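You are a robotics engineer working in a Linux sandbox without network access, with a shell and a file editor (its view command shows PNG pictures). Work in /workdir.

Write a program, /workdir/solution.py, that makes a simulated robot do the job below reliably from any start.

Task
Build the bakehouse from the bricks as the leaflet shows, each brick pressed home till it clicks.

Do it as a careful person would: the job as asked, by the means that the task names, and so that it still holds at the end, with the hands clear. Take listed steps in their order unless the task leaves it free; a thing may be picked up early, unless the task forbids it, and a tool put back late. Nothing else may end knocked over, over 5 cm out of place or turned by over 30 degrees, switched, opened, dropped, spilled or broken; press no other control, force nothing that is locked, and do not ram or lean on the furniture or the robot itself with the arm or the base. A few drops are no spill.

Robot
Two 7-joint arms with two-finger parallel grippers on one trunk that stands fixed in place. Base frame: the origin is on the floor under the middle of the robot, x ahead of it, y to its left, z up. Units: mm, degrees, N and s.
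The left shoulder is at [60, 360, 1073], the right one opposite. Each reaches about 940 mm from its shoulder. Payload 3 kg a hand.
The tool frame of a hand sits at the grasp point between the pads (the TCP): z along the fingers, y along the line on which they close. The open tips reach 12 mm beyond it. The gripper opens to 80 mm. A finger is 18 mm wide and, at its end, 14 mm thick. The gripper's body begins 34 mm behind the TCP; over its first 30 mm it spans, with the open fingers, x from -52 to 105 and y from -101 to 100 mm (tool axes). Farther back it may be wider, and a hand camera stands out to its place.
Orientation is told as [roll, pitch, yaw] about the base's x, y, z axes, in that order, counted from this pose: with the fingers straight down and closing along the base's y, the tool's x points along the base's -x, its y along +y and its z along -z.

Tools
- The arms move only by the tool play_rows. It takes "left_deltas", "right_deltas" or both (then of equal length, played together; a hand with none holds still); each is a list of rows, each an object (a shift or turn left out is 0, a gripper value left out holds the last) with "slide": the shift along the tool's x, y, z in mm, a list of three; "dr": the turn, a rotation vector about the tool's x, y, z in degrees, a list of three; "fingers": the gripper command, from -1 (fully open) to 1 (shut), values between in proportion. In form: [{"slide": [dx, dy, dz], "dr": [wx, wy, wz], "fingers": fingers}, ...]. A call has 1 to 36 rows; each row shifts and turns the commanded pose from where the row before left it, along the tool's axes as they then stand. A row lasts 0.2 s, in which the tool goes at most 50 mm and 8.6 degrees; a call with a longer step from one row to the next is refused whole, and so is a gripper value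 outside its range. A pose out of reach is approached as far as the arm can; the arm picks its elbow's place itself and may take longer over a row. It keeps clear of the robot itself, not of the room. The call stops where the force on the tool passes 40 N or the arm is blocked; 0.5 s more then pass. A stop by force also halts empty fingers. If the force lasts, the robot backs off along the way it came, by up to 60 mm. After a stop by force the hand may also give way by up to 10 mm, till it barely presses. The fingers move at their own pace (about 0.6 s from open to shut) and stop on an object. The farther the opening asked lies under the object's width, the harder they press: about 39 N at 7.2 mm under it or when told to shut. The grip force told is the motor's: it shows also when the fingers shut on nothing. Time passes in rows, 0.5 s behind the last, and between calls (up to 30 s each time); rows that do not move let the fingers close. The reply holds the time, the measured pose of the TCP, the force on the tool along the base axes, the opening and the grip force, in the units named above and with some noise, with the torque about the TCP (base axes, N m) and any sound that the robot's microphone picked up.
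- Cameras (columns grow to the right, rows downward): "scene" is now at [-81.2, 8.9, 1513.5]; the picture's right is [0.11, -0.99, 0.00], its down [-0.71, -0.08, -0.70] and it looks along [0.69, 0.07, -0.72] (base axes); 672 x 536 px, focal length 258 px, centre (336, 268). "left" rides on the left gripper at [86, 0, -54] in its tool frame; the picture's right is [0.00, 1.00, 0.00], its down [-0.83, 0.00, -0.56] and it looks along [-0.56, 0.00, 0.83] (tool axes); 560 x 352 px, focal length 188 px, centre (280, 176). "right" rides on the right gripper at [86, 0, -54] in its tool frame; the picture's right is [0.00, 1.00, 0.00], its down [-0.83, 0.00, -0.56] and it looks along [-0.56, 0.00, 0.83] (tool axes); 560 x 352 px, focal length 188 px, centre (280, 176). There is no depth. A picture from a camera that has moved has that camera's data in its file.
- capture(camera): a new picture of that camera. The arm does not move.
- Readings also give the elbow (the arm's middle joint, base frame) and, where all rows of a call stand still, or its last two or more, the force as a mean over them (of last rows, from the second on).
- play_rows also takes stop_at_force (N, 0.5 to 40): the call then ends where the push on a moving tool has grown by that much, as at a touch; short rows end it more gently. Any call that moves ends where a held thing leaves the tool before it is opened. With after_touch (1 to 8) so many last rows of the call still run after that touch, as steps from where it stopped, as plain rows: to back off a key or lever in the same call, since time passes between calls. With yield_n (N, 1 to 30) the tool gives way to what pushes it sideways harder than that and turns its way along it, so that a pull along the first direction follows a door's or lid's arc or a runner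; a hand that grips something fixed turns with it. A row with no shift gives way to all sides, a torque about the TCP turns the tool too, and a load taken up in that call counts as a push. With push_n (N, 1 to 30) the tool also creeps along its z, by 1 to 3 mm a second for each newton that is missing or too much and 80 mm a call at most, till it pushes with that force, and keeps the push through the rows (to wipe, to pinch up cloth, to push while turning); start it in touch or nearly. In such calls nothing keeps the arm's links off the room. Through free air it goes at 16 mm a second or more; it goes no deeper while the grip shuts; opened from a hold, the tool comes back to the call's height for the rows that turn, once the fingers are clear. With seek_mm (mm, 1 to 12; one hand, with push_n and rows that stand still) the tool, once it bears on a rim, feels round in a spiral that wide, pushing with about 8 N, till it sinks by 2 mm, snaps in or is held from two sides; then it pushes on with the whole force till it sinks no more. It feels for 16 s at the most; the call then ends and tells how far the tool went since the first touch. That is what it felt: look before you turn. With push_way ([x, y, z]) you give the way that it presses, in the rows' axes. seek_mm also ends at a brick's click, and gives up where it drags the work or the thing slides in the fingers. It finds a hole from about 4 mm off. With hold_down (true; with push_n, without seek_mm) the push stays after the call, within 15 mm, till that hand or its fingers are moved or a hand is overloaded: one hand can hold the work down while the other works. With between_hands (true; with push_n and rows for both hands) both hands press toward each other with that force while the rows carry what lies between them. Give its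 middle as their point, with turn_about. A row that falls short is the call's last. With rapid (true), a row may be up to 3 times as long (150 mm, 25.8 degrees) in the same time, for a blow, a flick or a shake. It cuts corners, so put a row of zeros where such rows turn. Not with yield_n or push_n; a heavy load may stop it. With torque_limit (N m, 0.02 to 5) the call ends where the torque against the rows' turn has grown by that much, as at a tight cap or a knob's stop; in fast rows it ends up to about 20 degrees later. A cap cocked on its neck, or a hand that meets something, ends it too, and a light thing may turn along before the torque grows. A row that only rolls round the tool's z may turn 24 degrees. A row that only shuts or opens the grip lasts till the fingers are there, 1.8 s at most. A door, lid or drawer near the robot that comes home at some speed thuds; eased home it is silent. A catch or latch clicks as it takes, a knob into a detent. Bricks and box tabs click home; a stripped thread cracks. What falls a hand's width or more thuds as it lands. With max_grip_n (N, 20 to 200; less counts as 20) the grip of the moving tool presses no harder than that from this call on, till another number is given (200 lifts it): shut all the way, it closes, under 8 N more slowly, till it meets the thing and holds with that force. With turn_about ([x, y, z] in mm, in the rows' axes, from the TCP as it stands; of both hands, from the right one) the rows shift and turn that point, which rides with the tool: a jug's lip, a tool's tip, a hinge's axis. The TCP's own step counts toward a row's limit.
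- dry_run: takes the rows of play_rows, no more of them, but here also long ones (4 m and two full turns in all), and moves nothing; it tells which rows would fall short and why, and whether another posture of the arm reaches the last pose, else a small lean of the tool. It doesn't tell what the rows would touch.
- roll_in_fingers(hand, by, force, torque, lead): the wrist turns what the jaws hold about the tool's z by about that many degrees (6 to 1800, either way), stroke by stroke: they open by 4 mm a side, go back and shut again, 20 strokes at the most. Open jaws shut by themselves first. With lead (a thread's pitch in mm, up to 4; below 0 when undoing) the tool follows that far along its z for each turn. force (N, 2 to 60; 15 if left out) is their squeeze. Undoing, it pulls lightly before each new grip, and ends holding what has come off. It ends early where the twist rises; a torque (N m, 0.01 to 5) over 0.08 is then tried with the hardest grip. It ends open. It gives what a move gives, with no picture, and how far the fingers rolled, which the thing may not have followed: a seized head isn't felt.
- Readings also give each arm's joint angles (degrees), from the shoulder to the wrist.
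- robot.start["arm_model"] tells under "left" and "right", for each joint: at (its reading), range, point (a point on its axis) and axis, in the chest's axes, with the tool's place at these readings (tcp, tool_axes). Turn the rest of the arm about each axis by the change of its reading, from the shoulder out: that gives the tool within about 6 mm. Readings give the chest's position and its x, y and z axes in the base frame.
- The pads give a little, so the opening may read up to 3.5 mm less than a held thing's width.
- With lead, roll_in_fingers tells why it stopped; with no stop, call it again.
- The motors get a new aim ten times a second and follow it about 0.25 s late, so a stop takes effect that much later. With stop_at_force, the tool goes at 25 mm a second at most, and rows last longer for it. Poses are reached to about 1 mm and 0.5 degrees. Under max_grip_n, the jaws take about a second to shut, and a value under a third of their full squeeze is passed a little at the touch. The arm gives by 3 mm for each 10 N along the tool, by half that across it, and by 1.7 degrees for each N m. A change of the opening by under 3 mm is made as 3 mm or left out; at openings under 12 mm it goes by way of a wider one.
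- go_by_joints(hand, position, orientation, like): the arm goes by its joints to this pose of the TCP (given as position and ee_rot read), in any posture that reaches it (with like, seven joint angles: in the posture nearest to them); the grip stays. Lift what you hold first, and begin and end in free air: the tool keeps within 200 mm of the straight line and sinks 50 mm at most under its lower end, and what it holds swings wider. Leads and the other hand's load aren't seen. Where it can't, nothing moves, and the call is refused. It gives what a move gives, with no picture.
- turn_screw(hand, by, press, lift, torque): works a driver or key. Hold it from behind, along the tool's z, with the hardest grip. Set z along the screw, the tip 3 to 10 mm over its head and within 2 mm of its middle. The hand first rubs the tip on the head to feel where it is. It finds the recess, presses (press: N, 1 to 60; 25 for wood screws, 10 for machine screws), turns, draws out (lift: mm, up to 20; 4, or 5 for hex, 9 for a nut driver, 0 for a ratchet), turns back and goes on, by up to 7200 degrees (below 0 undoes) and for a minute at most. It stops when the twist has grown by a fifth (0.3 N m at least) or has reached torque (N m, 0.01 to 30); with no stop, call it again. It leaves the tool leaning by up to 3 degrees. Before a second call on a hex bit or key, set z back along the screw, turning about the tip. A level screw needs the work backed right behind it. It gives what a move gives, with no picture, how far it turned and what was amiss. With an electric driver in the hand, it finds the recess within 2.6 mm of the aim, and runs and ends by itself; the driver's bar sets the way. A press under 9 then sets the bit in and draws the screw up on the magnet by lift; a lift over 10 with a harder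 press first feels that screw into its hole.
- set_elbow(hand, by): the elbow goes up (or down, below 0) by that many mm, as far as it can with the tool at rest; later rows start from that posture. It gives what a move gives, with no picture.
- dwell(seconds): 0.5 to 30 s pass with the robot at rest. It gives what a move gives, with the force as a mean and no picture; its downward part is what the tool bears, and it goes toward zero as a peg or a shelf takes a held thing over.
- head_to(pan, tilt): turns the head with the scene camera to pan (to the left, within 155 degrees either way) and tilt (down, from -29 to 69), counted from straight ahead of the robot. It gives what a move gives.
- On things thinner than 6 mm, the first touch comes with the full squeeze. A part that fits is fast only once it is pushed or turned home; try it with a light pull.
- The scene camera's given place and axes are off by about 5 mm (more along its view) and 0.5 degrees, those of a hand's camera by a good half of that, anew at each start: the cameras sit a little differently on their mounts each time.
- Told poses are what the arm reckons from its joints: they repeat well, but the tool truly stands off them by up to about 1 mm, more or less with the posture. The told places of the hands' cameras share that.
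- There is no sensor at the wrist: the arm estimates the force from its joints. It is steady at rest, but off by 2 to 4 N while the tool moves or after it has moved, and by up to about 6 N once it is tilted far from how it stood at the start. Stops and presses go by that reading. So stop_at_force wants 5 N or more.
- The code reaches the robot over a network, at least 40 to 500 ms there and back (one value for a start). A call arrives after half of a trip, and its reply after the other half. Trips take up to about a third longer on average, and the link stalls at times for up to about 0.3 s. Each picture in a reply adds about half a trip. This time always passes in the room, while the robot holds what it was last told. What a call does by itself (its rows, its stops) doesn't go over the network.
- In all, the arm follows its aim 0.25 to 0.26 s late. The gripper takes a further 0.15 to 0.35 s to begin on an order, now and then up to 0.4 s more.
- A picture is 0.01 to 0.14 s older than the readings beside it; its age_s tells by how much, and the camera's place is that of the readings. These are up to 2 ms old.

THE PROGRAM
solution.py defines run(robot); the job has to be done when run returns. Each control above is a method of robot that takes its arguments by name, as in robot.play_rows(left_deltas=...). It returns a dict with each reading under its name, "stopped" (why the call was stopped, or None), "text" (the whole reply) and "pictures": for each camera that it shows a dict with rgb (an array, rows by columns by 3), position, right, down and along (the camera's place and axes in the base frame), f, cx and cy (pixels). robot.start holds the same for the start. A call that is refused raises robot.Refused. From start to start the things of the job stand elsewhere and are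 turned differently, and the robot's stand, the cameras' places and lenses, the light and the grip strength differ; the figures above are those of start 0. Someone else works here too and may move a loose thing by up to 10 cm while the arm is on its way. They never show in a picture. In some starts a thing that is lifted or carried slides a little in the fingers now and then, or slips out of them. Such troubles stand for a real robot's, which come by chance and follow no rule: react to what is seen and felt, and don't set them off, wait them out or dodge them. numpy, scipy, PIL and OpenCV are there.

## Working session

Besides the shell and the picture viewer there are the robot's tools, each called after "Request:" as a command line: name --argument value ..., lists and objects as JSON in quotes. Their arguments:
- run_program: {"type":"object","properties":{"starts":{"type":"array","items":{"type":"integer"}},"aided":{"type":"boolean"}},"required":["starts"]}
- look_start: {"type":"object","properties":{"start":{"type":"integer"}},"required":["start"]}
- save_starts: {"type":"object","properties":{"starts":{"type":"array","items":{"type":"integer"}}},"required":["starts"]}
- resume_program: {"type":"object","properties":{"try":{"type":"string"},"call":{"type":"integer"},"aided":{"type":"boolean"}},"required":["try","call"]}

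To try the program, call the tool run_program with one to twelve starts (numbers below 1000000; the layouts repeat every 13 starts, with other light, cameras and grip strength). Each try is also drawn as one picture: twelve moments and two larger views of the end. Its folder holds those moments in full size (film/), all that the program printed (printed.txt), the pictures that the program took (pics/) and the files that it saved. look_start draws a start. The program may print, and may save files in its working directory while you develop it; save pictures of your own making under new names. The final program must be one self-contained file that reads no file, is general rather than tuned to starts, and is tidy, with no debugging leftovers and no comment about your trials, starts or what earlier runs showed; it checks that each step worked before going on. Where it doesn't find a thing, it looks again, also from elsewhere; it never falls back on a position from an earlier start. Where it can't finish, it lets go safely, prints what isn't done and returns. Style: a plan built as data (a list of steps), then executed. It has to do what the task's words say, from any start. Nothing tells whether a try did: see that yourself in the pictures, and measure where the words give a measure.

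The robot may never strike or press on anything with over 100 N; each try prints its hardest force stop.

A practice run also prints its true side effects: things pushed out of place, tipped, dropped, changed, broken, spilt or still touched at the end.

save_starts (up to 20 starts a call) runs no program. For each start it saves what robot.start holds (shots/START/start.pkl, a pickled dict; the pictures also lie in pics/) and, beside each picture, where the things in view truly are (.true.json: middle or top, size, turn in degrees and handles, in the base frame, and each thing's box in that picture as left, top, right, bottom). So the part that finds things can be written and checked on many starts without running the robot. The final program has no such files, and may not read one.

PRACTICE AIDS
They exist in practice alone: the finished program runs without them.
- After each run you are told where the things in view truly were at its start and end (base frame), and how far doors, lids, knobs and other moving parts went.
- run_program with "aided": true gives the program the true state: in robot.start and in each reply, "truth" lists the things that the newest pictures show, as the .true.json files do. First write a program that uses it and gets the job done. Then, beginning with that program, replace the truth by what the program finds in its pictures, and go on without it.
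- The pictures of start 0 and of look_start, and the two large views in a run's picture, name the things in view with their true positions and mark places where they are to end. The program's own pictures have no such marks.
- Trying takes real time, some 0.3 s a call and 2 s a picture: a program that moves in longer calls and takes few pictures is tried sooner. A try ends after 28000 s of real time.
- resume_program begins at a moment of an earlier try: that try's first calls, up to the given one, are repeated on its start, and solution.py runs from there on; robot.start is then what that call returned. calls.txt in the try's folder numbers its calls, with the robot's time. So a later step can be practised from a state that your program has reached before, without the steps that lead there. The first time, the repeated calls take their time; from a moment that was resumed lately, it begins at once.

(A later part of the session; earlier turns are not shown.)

```bash
cd /workdir && sed -n 1,420p src/f_builder.py
```

```text
# ------------------------------------------------------------------------------------------
# Doing it

Load = namedtuple("Load", "item kind gripped at")  # the part's pose in the tool frame, at the grip and now
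Stray = namedtuple("Stray", "kind others")  # a part that is off the map, and the items that are surely not that part
IN_HAND, ROUND_IN_HAND, AS_GRIPPED = (3, 0.5, 2, 0.2, 4, 0.4), (3, 0.5, 2, 0, 0, 0), (3, 0.5, 0, 0, 0, 0)
SLID = 2.2  # a held part that seems this much lower than it was gripped has slid in the fingers
FIT_BIAS = 0.35  # rounded edges make a held part seem this much farther from the camera than it is
ON_SITE = (10, 10, 2, 0.5, 0.5, 5)
HOVER, READY = 32.0, 6.5  # heights of a part over its seat: clear of its neighbours, and just over the studs
LIGHT_PARTS = (BASE, ORANGE, WHITE, ARCH, GREY, RED)  # glare spoils their looks least
TRIES = 8
RUBS = ((0.7, 2.2), (2.0, 3.8))  # first and last radius of each spiral


class Builder:
    """Looks, grips, carries and presses."""

    def __init__(self, robot):
        self.robot = robot
        self.arms = [Arm(robot, side) for side in ("left", "right")]
        self.table = TableMap(0.0)
        self.planner = Planner(self.arms, self.table)
        self.surveys = 0
        self.stray = None

    # Moving about

    def travel(self, arm, goal, width=None):
        """Goes up, across and down to a goal, or to as low above it as is safe. The other arm makes room."""
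        for other in self.arms:
            if other is not arm or arm.twisted:
                self.park(other)
        self.cruise(arm, goal, width)

    def park(self, arm):
        if norm(six(inv(arm.home) @ arm.aim)) > 10:
            self.cruise(arm, arm.home)
        if arm.twisted:
            arm.swing_home()

    def cruise(self, arm, goal, width=None):
        obstacles = self.planner.obstacles()
        pieces = np.r_[hand_pieces(arm.width), hand_pieces(arm.width if width is None else width)]
        if arm.load:
            pieces = np.r_[pieces, [carry(arm.load.at, arm.load.kind.box)]]

        def safe_height(tool, z):
            z = max(z, self.table.height + 30 + tool[2, 3] - carry(tool, pieces)[..., 2].min())
            while z < self.table.height + 240 and obstacles.gap(at_height(tool, z), pieces) < 8:
                z += 4
            return z

        top = max(arm.aim[2, 3], goal[2, 3])
        for tool in arm.route(arm.aim, goal, 12):
            top = safe_height(tool, top)
        arm.move(at_height(arm.aim, top), at_height(goal, top), at_height(goal, safe_height(goal, goal[2, 3])),
                 width=width)

    # Looking

    def house_cover(self, view, margin):
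        base = self.planner.base
        things = [(BASE, base.pose)] + self.planner.house(base.pose, self.planner.built) if base else []
        return view.parts_cover(things, margin)

    def load_cover(self, view, arm):
        return view.cover([carry(view.tool @ arm.load.at, arm.load.kind.box)] if arm.load else [], 4)

    def base_has_moved(self, view, hidden):
        inner = view.cover([carry(self.planner.base.pose, corners((-68, 68), (-36, 36), (PLATE,)))]) & ~hidden
        return (inner & (view.family == TABLE)).sum() > 0.08 * inner.sum() + 40

    def note(self, view, arm):
        """Enters a picture in the map; returns the items in it with their sightings."""
        covered = self.load_cover(view, arm)
        if self.planner.base and self.base_has_moved(view, view.blind | covered):
            self.find_base(arm)
        seen = self.table.note(view, covered | self.house_cover(view, 5))
        self.planner.identify()
        return seen

    def look_down(self, arm, place, height=175):
        self.travel(arm, arm.overhead(place, self.table.height + height), None if arm.load else SHUT)
        return arm.look()

    def survey(self, arm):
        """Looks over the arm's half of the table, from other places each time."""
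        x, spread = ((730, 0), (680, 50), (790, -50))[self.surveys // 2 % 3]
        self.surveys += 1
        views = []
        for y in (450, 270, 90):
            views.append(self.look_down(arm, (x, arm.sign * (y + spread))))
            self.note(views[-1], arm)
        return views

    def get_bearings(self):
        """Finds the table and what is on it, and where each camera really sits."""
        views = [(View(self.robot.start["pictures"][arm.side], arm.mount, OPEN), arm) for arm in self.arms]
        for arm in self.arms:
            arm.swing_home()
        self.planner.base, self.table.items = None, []
        self.table.height = self.find_table(views)
        for view, arm in views:
            self.note(view, arm)
        heights = []
        for arm in self.arms:
            views += [(view, arm) for view in self.survey(arm)]
            heights.append(self.calibrate(arm))
        self.table.height, self.table.items = np.mean(heights), []
        for view, arm in views:
            view.use_mount(arm.mount)
            self.note(view, arm)
        self.planner.base = self.find(BASE)
        self.table.items.remove(self.planner.base)
        self.set_base(self.planner.base.pose)
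        self.find_base(min(self.arms, key=lambda arm: norm(arm.shoulder - self.planner.base.pose[:3, 3])))

    def find_table(self, views):
        heights = [height for view, _ in views if (height := gauge_table(view))]
        for (x, y), arm in product(((700, 160), (720, 330), (660, 250)), self.arms):
            if not heights:
                arm.move(arm.overhead((x, arm.sign * y), arm.aim[2, 3]), width=SHUT)
                views.append((arm.look(), arm))
                arm.move(arm.home)
                heights = [height for view, _ in views[-1:] if (height := gauge_table(view))]
        if not heights:
            raise Trouble("the base plate is nowhere to be seen")
        return np.mean(heights)

    def calibrate(self, arm):
        """Looks at one part from all round to find how the camera sits on the hand; returns the table's height."""
        def stations(item):
            obstacles = self.planner.obstacles()
            return [tool for tool in arm.stations(item.pose[:3, 3])
                    if arm.reaches(tool, spare=5) and obstacles.gap(tool, hand_pieces(SHUT)) > 15]

        def merit(item):
            return len(stations(item)) + {BASE: 1, ORANGE: 0.6, WHITE: 0.5, RED: -1}.get(item.kind, 0)

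        tried = []
        for _ in range(5):
            item = max((item for item in self.table.items if item.kind in LIGHT_PARTS and item not in tried),
                       key=merit, default=None)
            if item is None:
                break
            tried.append(item)
            sights, guess = [], item.pose
            for tool in stations(item):
                self.travel(arm, tool, SHUT)
                view = arm.look()
                fit = measure(view, [(item.kind, np.eye(4))], guess, view.blind, (10, 10, 10, 0.5, 0.5, 10), 25, 15)
                if fit and fit.misfit < 0.7:
                    sights.append((view, fit))
                    guess = level(fit.pose, guess[2, 3])
            if len(sights) >= 5:
                _, at, discord = solve_mount(sights, guess, 30)
                if discord < 1.5 and abs((height := self.touch(arm, item.kind, at)) - at[2, 3]) < 5:
                    arm.mount = solve_mount(sights, at_height(at, height), 0.1)[0]
                    return height
            self.survey(arm)
        raise Trouble(f"the {arm.side} camera couldn't be calibrated")

    def touch(self, arm, kind, at):
        """The table's height, from a light touch on a part's studs."""
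        top = kind.height + STUD_HEIGHT + TIP
        hand = arm.drawn_in(hand_pose(at[:3, 3] + (0, 0, top), heading(arm.aim)))
        self.travel(arm, shifted(hand, (0, 0, 20)), SHUT)
        arm.feel(shifted(hand, (0, 0, -9)))
        height = arm.tool[2, 3] - top
        arm.rise(40)
        return height

    def find(self, kind):
        """An item of a kind; where there is none, or it is in doubt, the table is searched again."""
        for least in (0.45, 0.35, 0.2, 0.1):
            self.planner.identify()
            for item in self.planner.items_of(kind):
                if item.belief(kind) > least:
                    return item
            for arm in self.arms:
                self.survey(arm)
        self.lose_track(kind, *self.planner.items_of(kind))
        raise Trouble(f"no {kind.name} is to be found")

    def lose_track(self, kind, *suspects):
        self.stray = Stray(kind, [item for item in self.planner.loose if item.wanted and item not in suspects])

    def house_group(self):
        return [(BASE, np.eye(4))] + [(step.kind, step.at) for step in self.planner.built]

    def set_base(self, at):
        base = self.planner.base
        base.pose = level(at, self.table.height)
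        self.table.mark(base.footprint)

    def find_base(self, arm):
        """Finds the base plate anew, with the house on it, wherever it may have been moved."""
        for height in (200, 240, 170):
            view = self.look_down(arm, self.planner.base.pose[:2, 3], height)
            hidden = view.blind | self.load_cover(view, arm)
            for patch in sorted(patches_of((view.family == GREENISH) & ~hidden), key=np.sum)[-1:]:
                middle = view.on_plane(pixels_of(patch), self.table.height + PLATE).mean(0)
                last = self.planner.base.pose
                guess = flat(*middle[:2], self.table.height, yaw_of(last))
                guess = match_outline(view, BASE, patch, hidden | (view.family > GREENISH), guess, 50, 90)
                stances = sorted(BASE.stances(guess), key=lambda at: abs(wrap(yaw_of(at) - yaw_of(last))))
                fits = [measure(view, self.house_group(), at, hidden, ON_SITE) for at in stances[:1 + len(self.planner.built)]]
                if any(fits):
                    return self.set_base(min(filter(None, fits), key=lambda fit: fit.misfit).pose)
        raise Trouble("the base plate can't be made out")

    def inspect(self, arm, item, hand, width):
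        """Takes a close look at what the hand is about to touch. What doesn't stand out from its
        neighbours there is looked at from above; an item that shows in neither picture is forgotten."""
        self.travel(arm, backed_off(hand), width)
        view = arm.look()
        close = self.note(view, arm).get(item)
        if item is self.planner.base:
            fit = measure(view, self.house_group(), item.pose, view.blind, ON_SITE)
            self.set_base(fit.pose) if fit else self.find_base(arm)
        elif close or item in self.note(self.look_down(arm, item.pose[:2, 3]), arm):
            guess, hidden = level(item.pose, self.table.height), view.blind | self.house_cover(view, 3)
            expected = view.parts_cover([(item.kind, guess)], 5) & (view.family != TABLE) & ~hidden
            fit = examine(view, item.kind, close.patch if close else expected, guess, hidden)
            if close or norm((fit.pose - guess)[:2, 3]) < 5:
                item.pose = level(fit.pose, self.table.height)
        else:
            self.table.forget(item)

    def measure_load(self, arm, view, behind=()):
        """Measures the held part in the fingers. Its height and tilt are those of the grip, unless it has slid."""
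        _, kind, gripped, at = arm.load
        pads = [(PAD, view.tool @ pose((0, side * (kind.half[1] + 4.7), 0))) for side in (-1, 1)]

        def fitted(guess, leeway):
            fit = fit_looks(view, [(kind, np.eye(4))], view.tool @ guess, leeway, (2.2, 1.5, 1.0, 0.8, 0.7),
                            np.zeros_like(view.hand), [*behind, *pads], view.tool @ gripped)
            return six(inv(view.tool @ gripped) @ fit.pose), fit.misfit

        change, misfit = fitted(at, ROUND_IN_HAND if kind is ROUND else IN_HAND)
        if change[2] > -SLID:
            change = fitted(gripped, AS_GRIPPED)[0] if kind is ROUND else change * (1, 1, 0, 0, 0, 1)
        at = shifted(gripped @ pose(change[:3], change[3:]), (0 if kind is ROUND else FIT_BIAS, 0, 0))
        arm.load = arm.load._replace(at=at)
        if misfit > 0.95:
            raise Trouble(f"the {kind.name} doesn't sit right in the fingers")

    def measure_seat(self, arm, goal, radius):
        """Measures the house and the held part in one picture; returns the hand's pose with the part home."""
        view = arm.look()
        self.check_grip(arm)
        hidden, group = view.blind | self.load_cover(view, arm), self.house_group()
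        fit = measure(view, group, self.planner.base.pose, hidden, ON_SITE, radius)
        if not fit:
            raise Trouble("the house isn't where it was")
        self.set_base(fit.pose)
        self.measure_load(arm, view, [(kind, fit.pose @ at) for kind, at in group])
        seat = shifted(fit.pose @ goal, (arm.tool - view.tool)[:3, 3])
        return level(seat, self.table.height + goal[2, 3]) @ inv(arm.load.at)

    # Handling

    def check_grip(self, arm):
        if not arm.spans(arm.load.kind):
            raise Trouble(f"the {arm.load.kind.name} isn't held by its sides")

    def pick_up(self, arm, item, start, hand):
        kind = item.kind
        self.travel(arm, shifted(hand, (0, 0, 25)), opening(kind))
        if arm.feel(hand) and arm.tool[2, 3] > hand[2, 3] + 2.5:
            raise Trouble(f"the fingers met something beside the {kind.name}")
        arm.set_fingers(SHUT)
        if not arm.spans(kind):
            raise Trouble(f"the fingers didn't shut on the {kind.name}")
        off = six(inv(start) @ hand @ inv(arm.tool) @ start) * (1, 0, 1, 0, 1, 0)
        gripped = inv(hand) @ start @ pose(off[:3], off[3:])
        arm.load = Load(item, kind, gripped, gripped)
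        self.table.forget(item)
        arm.move(shifted(hand, (0, 0, 3)), shifted(hand, (0, 0, 35)))
        self.check_grip(arm)
        self.measure_load(arm, arm.look())

    def put_down(self, arm, goal):
        item, hand = arm.load.item, goal @ inv(arm.load.at)
        self.travel(arm, shifted(hand, (0, 0, 30)))
        self.note(arm.look(), arm)
        if self.planner.obstacles().gap(hand, np.r_[hand_pieces(arm.width + 10), [carry(arm.load.at, item.kind.box)]]) < 1:
            raise Trouble(f"the spot for the {item.kind.name} isn't free")
        arm.feel(shifted(hand, (0, 0, -1.5)))
        item.pose = goal
        self.table.items.append(item)
        self.let_go(arm)

    def let_go(self, arm):
        """Eases the grip before it opens, as a part springs from a hard one."""
        arm.load = None
        arm.set_fingers(SHUT, squeeze=20)
        arm.set_fingers(arm.width + 2 * FINGER_ROOM + 0.5, squeeze=20)
        arm.rise(45)

    def drag(self, move):
        arm = move.arm
        self.travel(arm, shifted(move.hand, (0, 0, 20)), move.width)
        arm.feel(shifted(move.hand, (0, 0, -2)))
        arm.wipe([arm.aim] * 3)
        if not -7 < arm.tool[2, 3] - move.hand[2, 3] < 4:
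            raise Trouble(f"the fingers didn't come to rest on the {move.item.kind.name}")
        start = arm.tool
        arm.wipe(arm.way(arm.aim, shifted(arm.aim, move.shift), max(5, norm(move.shift) / 35)))
        move.item.pose = shifted(move.item.pose, (arm.tool - start)[:3, 3] * (1, 1, 0))
        arm.rise(45)
        if move.item is self.planner.base:
            self.set_base(move.item.pose)
            self.find_base(arm)

    # Building

    def line_up(self, arm, goal):
        """Brings the held part over its studs by sight, keeping off its neighbours.
        Returns the hand's pose with the part home, and the side on which there is room."""
        beside = [step.at[:3, 3] for step in self.planner.built if step.at[2, 3] + step.kind.height > goal[2, 3] + 1]
        away = (goal[:3, 3] - np.mean(beside, 0)) * (1, 1, 0) if beside else np.zeros(3)
        away = self.planner.base.pose[:3, :3] @ away / (norm(away) + 1e-9)
        self.travel(arm, shifted(self.planner.base.pose @ goal @ inv(arm.load.at), 1.5 * away + (0, 0, HOVER)))
        home = self.measure_seat(arm, goal, 15)
        for _ in range(3):
            arm.move(at_height(shifted(home, 1.5 * away), arm.aim[2, 3]))
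            if arm.feel(shifted(home, 1.5 * away + (0, 0, READY + 1))):
                raise Trouble(f"the {arm.load.kind.name} met something on its way down")
            last, home = home, self.measure_seat(arm, goal, 0)
            if norm(six(inv(last) @ home)) < 3:
                break
        return home, away

    @property
    def clicks(self):
        """How many parts are fast: each clicks once as it goes home, and pops if it comes loose."""
        return sum(arm.heard["click"] - arm.heard["pop"] for arm in self.arms)

    def set_on(self, arm, goal):
        """Presses the held part onto its studs and lets go once they take it; returns how far over its seat it is."""
        clicks = self.clicks
        for _ in range(3):
            home, away = self.line_up(arm, goal)
            swing = (4 * away if away.any() else carry(flat(0, 0, 0, heading(home)), (3, 3, 0))) + (0, 0, 6)
            arm.settle(shifted(home, 0.1 * away + (0, 0, READY)), swing)
            gap = arm.push_home(home[2, 3], RUBS)
            if self.clicks > clicks or gap < LED_IN:
                self.let_go(arm)
                return gap
            arm.rise(READY + 2 - gap)
        raise Trouble(f"the {arm.load.kind.name} doesn't go onto its studs")

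    def press(self, arm, local):
        """Presses on the house with shut fingers; returns how much too high they stayed."""
        self.inspect(arm, self.planner.base, self.planner.base.pose @ local, SHUT)
        hand = self.planner.base.pose @ local
        self.travel(arm, shifted(hand, (0, 0, 20)), SHUT)
        gap = arm.tool[2, 3] - hand[2, 3] if arm.feel(shifted(hand, (0, 0, 5.5))) else arm.push_home(hand[2, 3])
        arm.rise(40)
        return gap

    def build_in(self, move):
        """Carries a part to its place and makes sure that it is home; one that only rests there is gripped anew."""
        arm, item, hand, start, goal, step = move
        grip, clicks = inv(start) @ hand, self.clicks
        for _ in range(3):
            self.pick_up(arm, item, start, start @ grip)
            gap = self.set_on(arm, goal)
            for _ in range(2):
                if (self.clicks <= clicks or abs(gap) > HOME) and (pressing := self.planner.pressing(step)):
                    gap = self.press(*pressing)
            if abs(gap) < HOME:
                return self.planner.built.append(step)
            if not 0 < gap < 2 * STUD_HEIGHT:
                break
            start = shifted(self.planner.base.pose @ goal, (0, 0, gap))
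        raise Trouble(f"the {step.kind.name} didn't stay on its studs")

    def firm_up(self):
        """While a click is missing, presses on the parts that lie open, the newest first."""
        for step in 2 * self.planner.built[::-1]:
            if self.clicks < len(self.planner.built) and (pressing := self.planner.pressing(step)):
                self.press(*pressing)

    def perform(self, move):
        """Makes a move. If it fails half way, its part counts as a stray."""
        if move.item.wanted and move.item is not self.planner.base:
            self.lose_track(move.item.kind, move.item)
        if isinstance(move, Drag):
            self.drag(move)
        elif move.step:
            self.build_in(move)
        else:
            self.pick_up(move.arm, move.item, move.start, move.hand)
            self.put_down(move.arm, move.goal)
        self.stray = None

    def advance(self, step):
        """Makes one move toward a step, once a close look has borne the move out."""
        looks = []
        for _ in range(6):
            move = self.planner.next_move(self.find(step.kind))
            if move is None:
                self.table.items = [item for item in self.planner.loose if item.wanted and item.kind is not step.kind]
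                for arm in self.arms:
                    self.survey(arm)
                raise Trouble(f"there is no way to get at the {step.kind.name}")
            if any(move.arm is look.arm and move.item is look.item and norm(six(inv(look.hand) @ move.hand)) < 25
                   for look in looks[-1:]):
                self.planner.tried.append(move.hand)
                return self.perform(move)
            self.inspect(move.arm, move.item, move.hand, move.width if isinstance(move, Drag) else opening(move.item.kind))
            looks.append(move)
        self.planner.tried += [look.hand for look in looks]
        raise Trouble(f"the looks at the {step.kind.name} don't agree")

    def build(self, step):
        if self.stray:
```

```bash
cd /workdir && sed -n 420,900p src/f_builder.py
```

```text
        if self.stray:
            self.retrieve()
        for _ in range(30):
            if any(done is step for done in self.planner.built):
                self.planner.tried.clear()
                return self.firm_up()
            self.advance(step)
        raise Trouble(f"the {step.kind.name} gets no nearer to its place")

    # Getting out of trouble

    def search(self, views):
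        """Takes whatever may be the stray off the map, and sets up a search for it in some views."""
        kind, others = self.stray
        self.table.items = [item for item in self.planner.loose
                            if item in others or item.wanted and item.kind.colour != kind.colour]
        parts = [(item.kind, item.pose) for item in self.planner.loose]
        return Search(views, kind, parts + self.planner.house(self.planner.base.pose, self.planner.built))

    def look_round(self, place):
        """The stray's pose, from close looks at a place from all round; None if it isn't there."""
        arm, views = min(self.arms, key=lambda arm: abs(norm((place - arm.shoulder)[:2]) - 620)), []
        for tool in arm.stations(place - (0, 0, 12)):
            self.travel(arm, arm.drawn_in(tool), SHUT)
            views.append(arm.look())
        search = self.search(views)
        places = search.trace(place + np.mgrid[-45:46:3, -45:46:3, -21:22:3].reshape(3, -1).T)
        return next((at for place in places if (at := search.fit(place)) is not None), None)

    def stand_up(self, item, at):
        """Takes a fallen part to a free spot and turns it toward upright; returns where it then is."""
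        rescue = self.planner.rescue(item.kind, at)
        if not rescue:
            raise Trouble(f"the {item.kind.name} lies where no grip gets at it")
        arm, hand, width = rescue
        self.travel(arm, shifted(hand, (0, 0, 40)), width)
        arm.feel(hand)
        arm.set_fingers(SHUT)
        held = inv(arm.tool) @ at
        arm.load = Load(item, item.kind, held, held)
        arm.rise(40)
        goal = self.planner.shelf_for(arm, item)
        self.put_down(arm, goal)
        return carry(goal, item.kind.middle)

    def retrieve(self):
        """Finds the stray, however it lies, and sees to it that it stands upright on the table."""
        kind = self.stray.kind
        self.find_base(min(self.arms, key=lambda arm: norm(arm.shoulder - self.planner.base.pose[:3, 3])))
        places = self.search([view for arm in self.arms for view in self.survey(arm)]).trace(self.planner.haunts())
        for _ in range(5):
            at = next((at for place in places if (at := self.look_round(place)) is not None), None)
            if at is None:
                break
            item = Item(Sighting(kind, level(at, self.table.height), 1.0, 150, None, False))
            if at[2, 2] > 0.98 and at[2, 3] < self.table.height + 4:
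                self.table.items.append(item)
                break
            print(f"Standing the fallen {kind.name} up.")
            places = [self.stand_up(item, at)]
        self.stray = None

    def free_hand(self, arm):
        """Lifts a hand clear, looks at what is under it, and puts away what it still holds."""
        if not arm.load and arm.width > 5:
            arm.set_fingers(SHUT if arm.reply[arm.side + "_finger_force"] > 15 else arm.width, squeeze=20)
            arm.set_fingers(min(arm.width + 8, OPEN))
        arm.rise(40)
        if arm.twisted:
            self.park(arm)
        elif self.planner.base:
            self.note(self.look_down(arm, arm.aim[:2, 3]), arm)
        if arm.load:
            self.put_down(arm, self.planner.shelf_for(arm, arm.load.item))

    def recover(self):
        for arm, _ in product(self.arms, range(3)):
            try:
                if arm.load or arm.aim[2, 3] < self.table.height + 165:
                    self.free_hand(arm)
            except Trouble as trouble:
                print(f"While recovering: {trouble}.")

    def persist(self, action, *arguments):
        """Does something, starting over after each trouble; tells whether it got done."""
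        for _ in range(TRIES):
            try:
                action(*arguments)
                return True
            except Trouble as trouble:
                print(f"Trying again, since {trouble}.")
                self.recover()
        return False


def run(robot):
    builder = Builder(robot)
    if builder.persist(builder.get_bearings):
        for step in PLAN:
            if not builder.persist(builder.build, step):
                break
    for arm in builder.arms:
        builder.persist(builder.park, arm)
    for step in builder.planner.remaining:
        print(f"Not done: step {step.number}, the {step.kind.name}.")
```

```bash
cd /workdir && cat src/e_planner.py
```

```text
# ------------------------------------------------------------------------------------------
# Deciding what to do next

Grip = namedtuple("Grip", "hand tilt cost")
Pick = namedtuple("Pick", "cost arm start grip")
Carry = namedtuple("Carry", "arm item hand start goal step")
Drag = namedtuple("Drag", "arm item hand width shift")
FINGER_ROOM, MOAT, EASY_REACH = 4.5, 22.0, 10.0
TIP_GAP = {ORANGE: 2.7, BEAM: 1.0, ROOF: 3.0, YELLOW: 3.0}


def opening(kind):
    return 2 * (kind.half[1] + FINGER_ROOM)


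def tip_drop(tilt):
    """How far the lowest edge of tilted finger tips lies under the TCP."""
    return TIP * np.cos(np.radians(tilt)) + 9 * abs(np.sin(np.radians(tilt)))


@lru_cache(None)
def grips_of(kind):
    """Hand poses in a part's frame. The fingers close across its width, their tips above the studs it will sit on."""
    grips = []
    itself = Obstacles([(kind, np.eye(4))])
    slope = kind.form == "slope"
    offsets = (0,) if kind is ROUND else (0, -24, 24) if kind.half[0] > 40 else (0, -4, 4)
    for turn, tilt, offset in product((0, 180) if slope else (0,), (0, 15, -15, 25, 35, 45), offsets):
        gap = min(TIP_GAP.get(kind, 6.5), 3 if tilt > 15 else np.inf)
        hand = hand_pose((offset - 4 * (kind is ROOF), 0, gap + tip_drop(tilt)), turn, tilt)
        if itself.gap(hand, np.array(HAND_BODY)) > 1.5:
            grips.append(Grip(hand, tilt, abs(tilt) / 10 + (tilt < 0) + abs(offset) / 6))
    return grips


def set_down(kind, held):
    """The most nearly upright pose at the origin in which a hand can set a held part on a top without touching that."""
    options = [pose(turn=(180, 0, 0))]
    for tilt in range(-35, 51):
        hand = hand_pose((0, 0, 0), 0, tilt)
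        part = hand @ held
        foot = np.r_[carry(part, kind.middle)[:2], carry(part, kind.shell)[:, 2].min()]
        if carry(hand, hand_pieces(SHUT))[..., 2].min() > foot[2] - 1:
            options.append(flat(0, 0, 0, -yaw_of(part)) @ shifted(part, -foot))
    return max(options, key=lambda at: at[2, 2])


def backed_off(hand):
    """The pose from which the hand takes its last look at what it will grip."""
    return hand @ pose((0, 0, -55))


class Planner:
    """Knows the table and the house so far, and picks the next carry or drag."""

    def __init__(self, arms, table):
        self.arms, self.table = arms, table
        self.base = None
        self.built = []
        self.tried = []  # the hand poses that a move was begun with in this step

    @property
    def remaining(self):
        return PLAN[len(self.built):]

    @property
    def loose(self):
        return [item for item in self.table.items if item is not self.base]

    def house(self, base, steps):
        return [(step.kind, base @ step.at) for step in steps]

    def obstacles(self, without=None, base=None, steps=None):
        things = [(item.kind, item.pose) for item in self.loose if item is not without] + self.table.backdrop()
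        if self.base and without is not self.base:
            base = self.base.pose if base is None else base
            things += [(BASE, base)] + self.house(base, self.built if steps is None else steps)
        return Obstacles(things)

    def identify(self):
        """Shares the parts that are still to come out among the loose items, as best fits their looks."""
        items, kinds = self.loose, [step.kind for step in self.remaining] + [BASE] * (self.base is None)
        beliefs = np.reshape([item.belief(kind) for item in items for kind in kinds], (len(items), len(kinds)))
        matches = dict(zip(*linear_sum_assignment(beliefs, maximize=True)))
        for i, item in enumerate(items):
            item.wanted = i in matches and beliefs[i, matches[i]] > 0.1
            item.kind = kinds[matches[i]] if item.wanted else max(item.votes, key=item.votes.get)

    def items_of(self, kind):
        """The items taken for a kind, the nearest to the plate first."""
        items = [item for item in self.loose if item.wanted and item.kind is kind]
        return sorted(items, key=lambda item: norm((item.pose - self.base.pose)[:2, 3])) if self.base else items

    def step_for(self, item):
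        return next((step for step in self.remaining if item.wanted and step.kind is item.kind), None)

    @staticmethod
    @lru_cache(None)
    def fittings(index):
        """For each grip that clears the house at a step: its cost, and the part's and the hand's pose on the plate."""
        step = PLAN[index]
        house = Obstacles((earlier.kind, earlier.at) for earlier in PLAN[:index]
                          if earlier.at[2, 3] + earlier.kind.height > step.at[2, 3] + 1)
        pieces = hand_pieces(opening(step.kind))
        result = {}
        for grip in grips_of(step.kind):
            if abs(grip.tilt) <= (0 if step.kind in (BEAM, ROOF) else 15) and abs(grip.hand[0, 3]) < 10:
                for at in step.kind.stances(step.at):
                    gap = house.gap(at @ grip.hand, pieces)
                    if gap > 2.5:
                        result.setdefault(id(grip), []).append((8 / gap, at, at @ grip.hand))
        return result

    def staleness(self, hand):
        """The cost of trying again what has led nowhere before."""
        return 2 * sum(norm(six(inv(tried) @ hand)) < 12 for tried in self.tried)

    def picks(self, kind, at, obstacles):
        """The ways in which a part that lies at a pose can be gripped, the best first."""
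        picks, pieces = [], hand_pieces(opening(kind))
        for start, grip in product(kind.stances(at), grips_of(kind)):
            hand = start @ grip.hand
            arms = [arm for arm in self.arms if arm.reaches(hand) and arm.reaches(backed_off(hand))]
            gap = obstacles.gap(hand, pieces) if arms else 0
            for arm in arms if gap > 1 else ():
                stay = min(norm(six(inv(arm.aim) @ backed_off(hand))) / 100, 0.8)
                strain = max(0, 1.5 - arm.spare_reach(hand) / 20) + (arm.roll(hand) / arm.ROLL_RANGE) ** 6
                picks.append(Pick(grip.cost + 5 / gap + stay + 0.5 * strain + self.staleness(hand), arm, start, grip))
        return sorted(picks, key=lambda pick: pick.cost)

    def direct(self, item, at, step, base, steps):
        """The carry from a pose straight to a step's place, if there is one."""
        fittings = self.fittings(next(i for i, other in enumerate(PLAN) if other is step))
        best = (np.inf, None)
        for pick in self.picks(step.kind, at, self.obstacles(item, base, steps)):
            for cost, goal, hand in fittings.get(id(pick.grip), ()):
                hand = base @ hand
                if pick.cost + cost < best[0] and pick.arm.reaches(hand, spare=EASY_REACH):
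                    cost += pick.cost + (pick.arm.roll(hand) / pick.arm.ROLL_RANGE) ** 4
                    if cost < best[0]:
                        best = (cost, Carry(pick.arm, item, pick.start @ pick.grip.hand, pick.start, goal, step))
        return best[1]

    def placers(self, index, base, shifts=0, spare=0):
        """For each arm, whether it reaches a step's place."""
        hands = [hand for options in self.fittings(index).values() for _, _, hand in options]
        return np.array([np.any([arm.reaches(base @ hand, shifts, EASY_REACH + spare) for hand in hands], 0)
                         for arm in self.arms])

    def in_the_way(self, item, shift):
        """The other things that lie on an item's way, or too near where it ends."""
        goal = item.footprint + shift[:2]
        way = hull(np.r_[item.footprint, goal])
        return [other for other in self.loose if other is not item and (
            distance_between(other.footprint, goal) < MOAT - 8 * (not shift.any())
            or shift.any() and distance_between(other.footprint, way) < 8)]

    def on_the_top(self, outline, shifts):
        """For each shift, whether an outline lies well within the table top."""
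        inside = cv2.distanceTransform(self.table.known_top(), cv2.DIST_L2, 3) * self.table.CELL
        cells = np.clip(self.table.cells(outline + shifts[:, None, :2]), 0, np.subtract(self.table.SHAPE, 1))
        return inside[cells[..., 1], cells[..., 0]].min(1) > 20

    def site_shift(self):
        """Where to the base plate is best slid so that the arms can build on it with the fewest extra moves."""
        shifts = np.array([(x, y, 0) for x in range(-300, 101, 20) for y in range(-400, 401, 20)], float)
        moved = shifts.any(1)
        cost = np.where(moved & ~self.on_the_top(self.base.footprint, shifts), np.inf, moved + norm(shifts, axis=1) / 300)
        taken = []
        for index in range(len(self.built), len(PLAN)):
            can = self.placers(index, self.base.pose, shifts, 14 * moved)
            item = next((item for item in self.items_of(PLAN[index].kind) if item not in taken), None)
            taken.append(item)
            far = np.array([norm(item.pose[:2, 3] - arm.shoulder[:2]) if item else 0 for arm in self.arms])
            extra = (far > 770) * (1.0 if far.min() < 770 else 0.5 * (far > far.min()))
            cost += np.where(can, extra[:, None], np.inf).min(0)
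        best = (np.inf, None)
        for i in np.argsort(cost):
            if cost[i] >= best[0]:
                break
            total = cost[i] + len(self.in_the_way(self.base, shifts[i]))
            if total < best[0]:
                best = (total, shifts[i])
        return best[1]

    def spots(self, item, site):
        """Free poses on the table for a part, the nearest first; they keep clear of the plate and its way."""
        others = [other.footprint for other in self.loose if other is not item]
        plate = footprint(BASE, site)
        zones = [(outline, 26) for outline in others] + [(plate, 50), (hull(np.r_[plate, self.base.footprint]), 24)]
        free = self.table.known_top()
        for outline, _ in zones:
            cv2.fillConvexPoly(free, self.table.cells(outline), 0)
        room = cv2.distanceTransform(free, cv2.DIST_L2, 3)[::3, ::3] * self.table.CELL
        rows, columns = np.nonzero(room > 22 + min(item.kind.half))
        places = self.table.CORNER + 3 * self.table.CELL * np.c_[columns, rows]
        cost = norm(places - item.pose[:2, 3], axis=1) - 2 * np.minimum(room[rows, columns], 35 + max(item.kind.half))
        nearest = np.min([norm(places - arm.shoulder[:2], axis=1) for arm in self.arms], 0)
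        for i in np.argsort(cost):
            for turn in (0, 30, -30, 60, -60, 90, -90, 135, -135, 180) if 480 < nearest[i] < 745 else ():
                at = flat(*places[i], self.table.height, yaw_of(item.pose) + turn)
                outline = footprint(item.kind, at)
                if ((turn or norm(places[i] - item.pose[:2, 3]) > 15)
                        and all(distance_between(outline, zone) > margin for zone, margin in zones)):
                    yield at

    def set_aside(self, item, site, picks=None, avoid=None):
        """A carry to a free spot: one from which the part can be built in later, if there is any."""
        step, obstacles = self.step_for(item), self.obstacles(item)
        picks = self.picks(item.kind, item.pose, obstacles) if picks is None else picks
        if not picks:
            return None
        index = next((i for i, other in enumerate(PLAN) if other is step), None)
        placers = [arm for arm, can in zip(self.arms, self.placers(index, site)) if can] if step else self.arms
        pieces, fallback, tries = hand_pieces(opening(item.kind)), None, 0
        for at in self.spots(item, site):
            near = any(norm(at[:2, 3] - arm.shoulder[:2]) < 755 for arm in placers)
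            if (fallback and not near) or (avoid is not None and distance_between(footprint(item.kind, at), avoid) < 24):
                continue
            for pick in picks[:12]:
                goal = at @ inv(item.pose) @ pick.start
                hand = goal @ pick.grip.hand
                if pick.arm.reaches(hand, spare=EASY_REACH) and obstacles.gap(hand, pieces) > 5:
                    move = Carry(pick.arm, item, pick.start @ pick.grip.hand, pick.start, goal, None)
                    if step is None or near and self.direct(item, at, step, site, PLAN[:index]):
                        return move
                    fallback, tries = fallback or move, tries + near
                    break
            if tries > 150:
                break
        return fallback

    def shelf_for(self, arm, item):
        """A free pose on the table for the part that an arm holds. One that won't stand yet is laid
        with its studs toward the arm, which can then turn it further."""
        obstacles, pieces = self.obstacles(), hand_pieces(arm.width + 2 * FINGER_ROOM)
        rest = set_down(item.kind, arm.load.at)
        for spot in self.spots(item, self.base.pose):
            at = spot @ rest
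            hand, inward = at @ inv(arm.load.at), (arm.shoulder - spot[:3, 3])[:2]
            if ((at[2, 2] > 0.9 or at[:2, 2] @ inward >= 0) and arm.reaches(hand, spare=EASY_REACH)
                    and obstacles.gap(hand, pieces) > 5):
                return at
        raise Trouble(f"there is no free spot for the {item.kind.name}")

    def haunts(self):
        """Points all over the table and the house at which a fallen part may lie."""
        rows, columns = np.nonzero(cv2.erode(self.table.known_top(), disc(5)))
        places = self.table.CORNER + self.table.CELL * np.c_[columns, rows]
        over_house = norm(places - self.base.pose[:2, 3], axis=1) < norm(BASE.half)
        return np.concatenate([np.pad(places[over_house | (z < 36)], ((0, 0), (0, 1)), constant_values=self.table.height + z)
                               for z in range(6, 132, 6)])

    def rescue(self, kind, at):
        """An arm, a hand pose and an opening that grip a fallen part so that it can be turned most nearly upright."""
        obstacles, options = self.obstacles(), []
        for turn, tilt in product(range(0, 360, min(kind.period, 90)), (-30, -25, -15, 0, 15, 30, 40, 45, 50)):
            across = (at @ flat(0, 0, 0, turn + 90))[:3, 0]
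            width = 2 * (kind.half[turn % 180 == 0] + FINGER_ROOM + 1)
            if abs(across[2]) > 0.45 or width > OPEN:
                continue
            pieces, yaw = hand_pieces(width), np.degrees(np.arctan2(-across[0], across[1]))
            for lift in range(0, 11, 2):
                hand = hand_pose(carry(at, kind.middle) + (0, 0, lift), yaw, tilt) @ pose((0, 0, -3.75))
                if (carry(hand, pieces)[..., 2].min() > self.table.height + 0.5 and obstacles.gap(hand, pieces) > 0.5
                        and carry(inv(hand) @ at, kind.shell)[:, 2].min() > -31):
                    lean = np.degrees(np.arccos(min(set_down(kind, inv(hand) @ at)[2, 2], 1)))
                    cost = lean + abs(tilt) / 10 + lift / 2 + 10 * abs(across[2])
                    options += [(cost + max(0, 3 - arm.spare_reach(hand) / 20), arm, hand, width) for arm in self.arms
                                if arm.reaches(hand) and arm.reaches(shifted(hand, (0, 0, 40)))]
                    break
        return min(options, key=lambda option: option[0])[1:] if options else None

    def pressing(self, step):
        """An arm and a pose on the plate that put shut fingers on a part's studs, unless these are covered."""
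        kind, options = step.kind, []
        top = carry(step.at, (10.5 - kind.half[0] if kind.form == "slope" else 0, 0, kind.height + STUD_HEIGHT))
        higher = Obstacles((other.kind, other.at) for other in self.built if other.at[2, 3] + other.kind.height > top[2])
        for arm, tilt, yaw in product(self.arms, (0, 15, 25, 35), (0, 180, 90, 270)):
            local = hand_pose(top + (0, 0, tip_drop(tilt)), yaw, tilt)
            hand = self.base.pose @ local
            if (higher.gap(local, hand_pieces(SHUT)) > 0.5 and arm.reaches(hand, spare=EASY_REACH / 2)
                    and arm.reaches(backed_off(hand))):
                away = min(norm(six(inv(arm.aim) @ hand)) / 100, 2)
                options.append((tilt / 10 + (yaw % 180 > 0) + away, arm, local))
        return min(options, key=lambda option: option[0])[1:] if options else None

    def drag(self, item, shift):
        """A way to slide an item by pressing the finger tips on it."""
        if item is self.base:
            width, points = 56, [(u, v) for u in (0, -40, 40) for v in (0, -28, 28)]
            things = self.house(item.pose, self.built)
        else:
            width, points = SHUT, [(10.5 - item.kind.half[0] if item.kind.form == "slope" else 0, 0)]
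            things = []
            lever = carry(inv(item.pose), carry(item.pose, (*points[0], 0)) + 11 * shift / norm(shift))
            if (abs(lever[:2]) > item.kind.half).any():
                return None
        pieces, others, own = hand_pieces(width), self.obstacles(item), Obstacles(things)
        best = (np.inf, None)
        for arm, point, tilt, yaw in product(self.arms, points, (0, 15, 25, 35, 45, 50), range(0, 360, 15)):
            place = carry(item.pose, (*point, item.kind.height + STUD_HEIGHT + tip_drop(tilt)))
            hand = hand_pose(place, yaw_of(item.pose) + yaw, tilt)
            tips = carry(inv(item.pose) @ hand, [(0, side * (width / 2 + 7), 0) for side in (-1, 1)])
            cost = (tilt / 15 + norm(point) / 30 + (arm.roll(hand) / arm.ROLL_RANGE) ** 4
                    + max(0, 1.5 - arm.spare_reach(hand) / 10)
                    + min(norm(six(inv(arm.aim) @ backed_off(hand))) / 100, 0.8) + self.staleness(hand))
            if (cost < best[0] and (item is not self.base or (abs(tips[:, :2]) < np.subtract(BASE.half, 6)).all())
                    and arm.reaches(hand, np.array([0 * shift, shift])).all() and arm.reaches(backed_off(hand))
                    and own.gap(hand, pieces) > 4
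                    and all(others.gap(shifted(hand, s * shift), pieces) > 2 for s in np.linspace(0, 1, 9))):
                best = (cost, Drag(arm, item, hand, width, shift))
        return best[1]

    def slide_free(self, item, site):
        """Slides a part that no grip gets at to where one does, or first clears its way."""
        options, plate = [], self.base.footprint
        fixed = Obstacles(self.table.backdrop() + [(BASE, self.base.pose)] + self.house(self.base.pose, PLAN))
        for angle, length in product(range(0, 360, 15), (40, 60, 80, 110)):
            shift = length * np.array([np.cos(np.radians(angle)), np.sin(np.radians(angle)), 0])
            way = hull(np.r_[item.footprint, item.footprint + shift[:2]])
            if (distance_between(way, plate) > min(10, distance_between(item.footprint, plate) - 1)
                    and self.on_the_top(item.footprint, shift[None])[0]
                    and any(pick.arm.reaches(pick.start @ pick.grip.hand, spare=2 * EASY_REACH)
                            for pick in self.picks(item.kind, shifted(item.pose, shift), fixed))):
                blockers = self.in_the_way(item, shift)
                options.append((len(blockers), length, abs(angle - 180), shift, blockers, way))
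        for _, _, _, shift, blockers, way in sorted(options, key=lambda option: option[:3]):
            move = self.set_aside(blockers[0], site, avoid=way) if blockers else self.drag(item, shift)
            if move:
                return move
        return None

    def move_away(self, item, site):
        """Any move that gets a part toward a better spot: a carry, clearing its neighbours, or a drag."""
        move = self.set_aside(item, site)
        fixed = Obstacles(self.table.backdrop() + [(BASE, self.base.pose)] + self.house(self.base.pose, self.built))
        if move is None and self.picks(item.kind, item.pose, fixed):
            room = footprint(UNKNOWN, item.pose @ np.diag([3.0, 3.0, 1, 1]))
            near = sorted((other for other in self.loose if other is not item and distance_between(other.footprint, room) < 20),
                          key=lambda other: distance_between(other.footprint, item.footprint))
            move = next(filter(None, (self.set_aside(other, site, avoid=room) for other in near)), None)
        return move or self.slide_free(item, site)

    def gets_harder(self, item):
        """Whether the growing house would hinder a pick: next to it, or so far off that the wrist passes low."""
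        if distance_between(item.footprint, self.base.footprint) < 110:
            if not self.picks(item.kind, item.pose, self.obstacles(item, steps=PLAN[:len(self.built) + 1])):
                return True
        return (min(norm((item.pose[:3, 3] - arm.shoulder)[:2]) for arm in self.arms) > 760
                and all(pick.grip.tilt > 15 for pick in self.picks(item.kind, item.pose, Obstacles([]))))

    def next_move(self, item):
        """The next thing to do toward building an item in as the next step."""
        shift = self.site_shift()
        if shift is None:
            return None
        site = shifted(self.base.pose, shift)
        blockers = self.in_the_way(self.base, shift)
        blockers.sort(key=lambda other: min(norm(other.pose[:3, 3] - arm.aim[:3, 3]) for arm in self.arms))
        move = next(filter(None, (self.move_away(other, site) for other in blockers)), None)
        if move or shift.any():
            return move or self.drag(self.base, shift)
        for other in self.loose:
            if other is not item and other.wanted and self.gets_harder(other):
                move = move or self.move_away(other, site)
        return move or self.direct(item, item.pose, self.remaining[0], site, self.built) or self.move_away(item, site)
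```

```bash
cd /workdir && cat src/d_map.py
```

```text
# ------------------------------------------------------------------------------------------
# What is on the table

HAND_BODY = [corners((-22, 22), (-102, 102), (-100, -33)), corners((-53, -20), (-17, 17), (-80, -41)),
             corners((20, 106), (-15, 15), (-100, -46)), corners((-55, 55), (-55, 55), (-220, -100))]
WRIST = corners((-175, 175), (-140, 140), (-420, -195))  # comes down low when the hand leans far over
HAND_AXES = np.array([(1, 0, 0), (0, 1, 0), (0, 0, 1), (0, 0.8, 0.6), (0, -0.8, 0.6)])


def hand_pieces(width):
    return np.array(finger_pieces(width) + HAND_BODY)


def footprint(kind, at):
    return hull(carry(at, kind.box))


def distance_between(one, other):
    """The distance between two convex polygons, at least; below 0 where they overlap."""
    edges = np.concatenate([polygon - np.roll(polygon, 1, 0) for polygon in (one, other)])
    normals = edges[:, ::-1] * (1, -1) / (norm(edges, axis=1, keepdims=True) + 1e-9)
    a, b = one @ normals.T, other @ normals.T
    return np.maximum(a.min(0) - b.max(0), b.min(0) - a.max(0)).max()


class Obstacles:
    """Things as convex columns, which a hand that comes from above has to stay clear of."""

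    def __init__(self, things):
        things = list(things) or [(UNKNOWN, flat(0, 0, -1e4))]
        self.points = np.array([carry(at, kind.column) for kind, at in things])
        self.axes = np.array([np.r_[at[:3, :3].T, [at[:3, :3] @ kind.slant]] for kind, at in things])
        self.own = np.einsum("npi,nai->nap", self.points, self.axes)

    def gaps(self, tool, pieces):
        """Each obstacle's least distance from pieces that ride with the tool."""
        def apart(a, b):
            return np.maximum(a.min(-1) - b.max(-1), b.min(-1) - a.max(-1)).max(-1)

        pieces = carry(tool, np.r_[pieces, [WRIST]] if tool[2, 2] > -0.94 else pieces)
        hand_axes = HAND_AXES @ tool[:3, :3].T
        by_hand = apart((hand_axes @ pieces.transpose(0, 2, 1))[:, None], hand_axes @ self.points.transpose(0, 2, 1))
        by_own = apart(self.axes @ pieces.transpose(0, 2, 1)[:, None], self.own)
        return np.maximum(by_hand, by_own).min(0)

    def gap(self, tool, pieces):
        return self.gaps(tool, pieces).min()


class Slab:
    """A strip of what stands leaning back beyond the free table top: the leaflet."""

    column = np.array([(x, y, z) for y in (-20, 20)
                       for x, z in ((0, -200), (400, -200), (400, 300), (120, 300), (0, 0))], float)
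    slant = np.array([-300, 0, 120]) / np.hypot(300, 120)


class Item:
    """Something loose on the table, with what the pictures so far took it for.
    It is wanted if it has been matched with a part that is still to be built in."""

    def __init__(self, sighting):
        self.votes, self.poses, self.wanted = Counter(), {}, False
        self.add(sighting)

    def add(self, sighting):
        trust = (sighting.score - 0.6) * (0.15 if sighting.cut else 1)
        merit = trust * (300 / sighting.distance) ** 2
        self.votes = Counter({kind: 0.9 * votes for kind, votes in self.votes.items()})
        self.votes[sighting.kind] += min(trust, merit)
        if merit > 0.6 * self.poses.get(sighting.kind.shape, (0,))[0]:
            self.poses[sighting.kind.shape] = (merit, sighting.pose)
        self.kind = max(self.votes, key=self.votes.get)

    def belief(self, kind):
        """How likely it is of a kind; a part of the same shape may have been taken for it."""
        alike = min(0.1, sum(votes for other, votes in self.votes.items() if other.shape == kind.shape))
        return (self.votes[kind] + alike) / (sum(self.votes.values()) + 0.3)

    @property
    def pose(self):
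        return self.poses[self.kind.shape][1]

    @pose.setter
    def pose(self, at):
        """Takes a close measurement, which outweighs far sightings."""
        self.poses = dict.fromkeys([*self.poses, self.kind.shape], (2.0, at))

    @property
    def footprint(self):
        return footprint(self.kind, self.pose)


class TableMap:
    """The table's height, where its top has been seen, and the loose things on it."""

    CORNER, CELL, SHAPE = np.array([300.0, -900.0]), 5.0, (200, 360)

    def __init__(self, height):
        self.height = height
        self.top = np.zeros(self.SHAPE[::-1], np.uint8)
        self.items = []

    def cells(self, points):
        return np.int32(np.round((points - self.CORNER) / self.CELL))

    def note(self, view, covered):
        """Brings the map up to date with a picture; returns each item with its sighting in it."""
        hidden = view.blind | covered
        bare = (view.family == TABLE) & ~hidden
        laid = view.from_above(opened(bare, 3), self.height, self.CORNER, self.SHAPE, self.CELL)
        reach = cv2.circle(np.zeros_like(self.top), self.cells(view.eye[:2]).tolist(),
                           int(2.5 * (view.eye[2] - self.height) / self.CELL), 1, -1)
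        self.top |= (laid > 0.9) & (reach > 0)
        for item in list(self.items):
            core = view.cover([carry(item.pose, corners((-5, 5), (-5, 5), (2, min(item.kind.height, 9))))])
            if (core & bare).sum() > max(5, 0.7 * core.sum()):
                self.items.remove(item)
        seen = {}
        for sighting in sight_parts(view, self.height, hidden):
            outline = footprint(sighting.kind, sighting.pose)
            middle = sighting.pose[:2, 3]
            same = [item for item in self.items if item not in seen and distance_between(item.footprint, outline) < -6]
            if same:
                item = min(same, key=lambda item: norm(item.pose[:2, 3] - middle))
                item.add(sighting)
            else:
                item = Item(sighting)
                self.items.append(item)
            seen[item] = sighting
        for item in seen:
            self.drop_doubles(item)
        return {item: sighting for item, sighting in seen.items() if item in self.items}

    def forget(self, item):
        self.items = [other for other in self.items if other is not item]

    def drop_doubles(self, item):
        """Of two items in one place, the one with less support goes."""
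        for other in list(self.items):
            if other is not item and item in self.items and distance_between(item.footprint, other.footprint) < -12:
                self.items.remove(min(item, other, key=lambda one: max(one.votes.values())))

    def mark(self, outline):
        """Counts an outline as table top. What was seen deep inside it was a part of the house."""
        cv2.fillConvexPoly(self.top, self.cells(outline), 1)
        self.items = [item for item in self.items if distance_between(item.footprint, outline) > -8]

    def known_top(self):
        """The table top, with the gaps that things on it leave closed."""
        top = self.top.copy()
        for item in self.items:
            cv2.fillConvexPoly(top, self.cells(item.footprint), 1)
        return cv2.morphologyEx(top, cv2.MORPH_CLOSE, disc(7))

    def backdrop(self):
        """Slabs along the far end of the known top."""
        top, slabs = self.known_top(), []
        for row in range(0, self.SHAPE[1], 8):
            filled = np.r_[top[row:row + 8].all(0), False]
            if filled.sum() > 20:
                first = np.argmax(filled)
                x, y = self.CORNER + self.CELL * np.array([first + np.argmin(filled[first:]), row + 3.5])
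                slabs.append((Slab, flat(x, y, self.height)))
        return slabs
```

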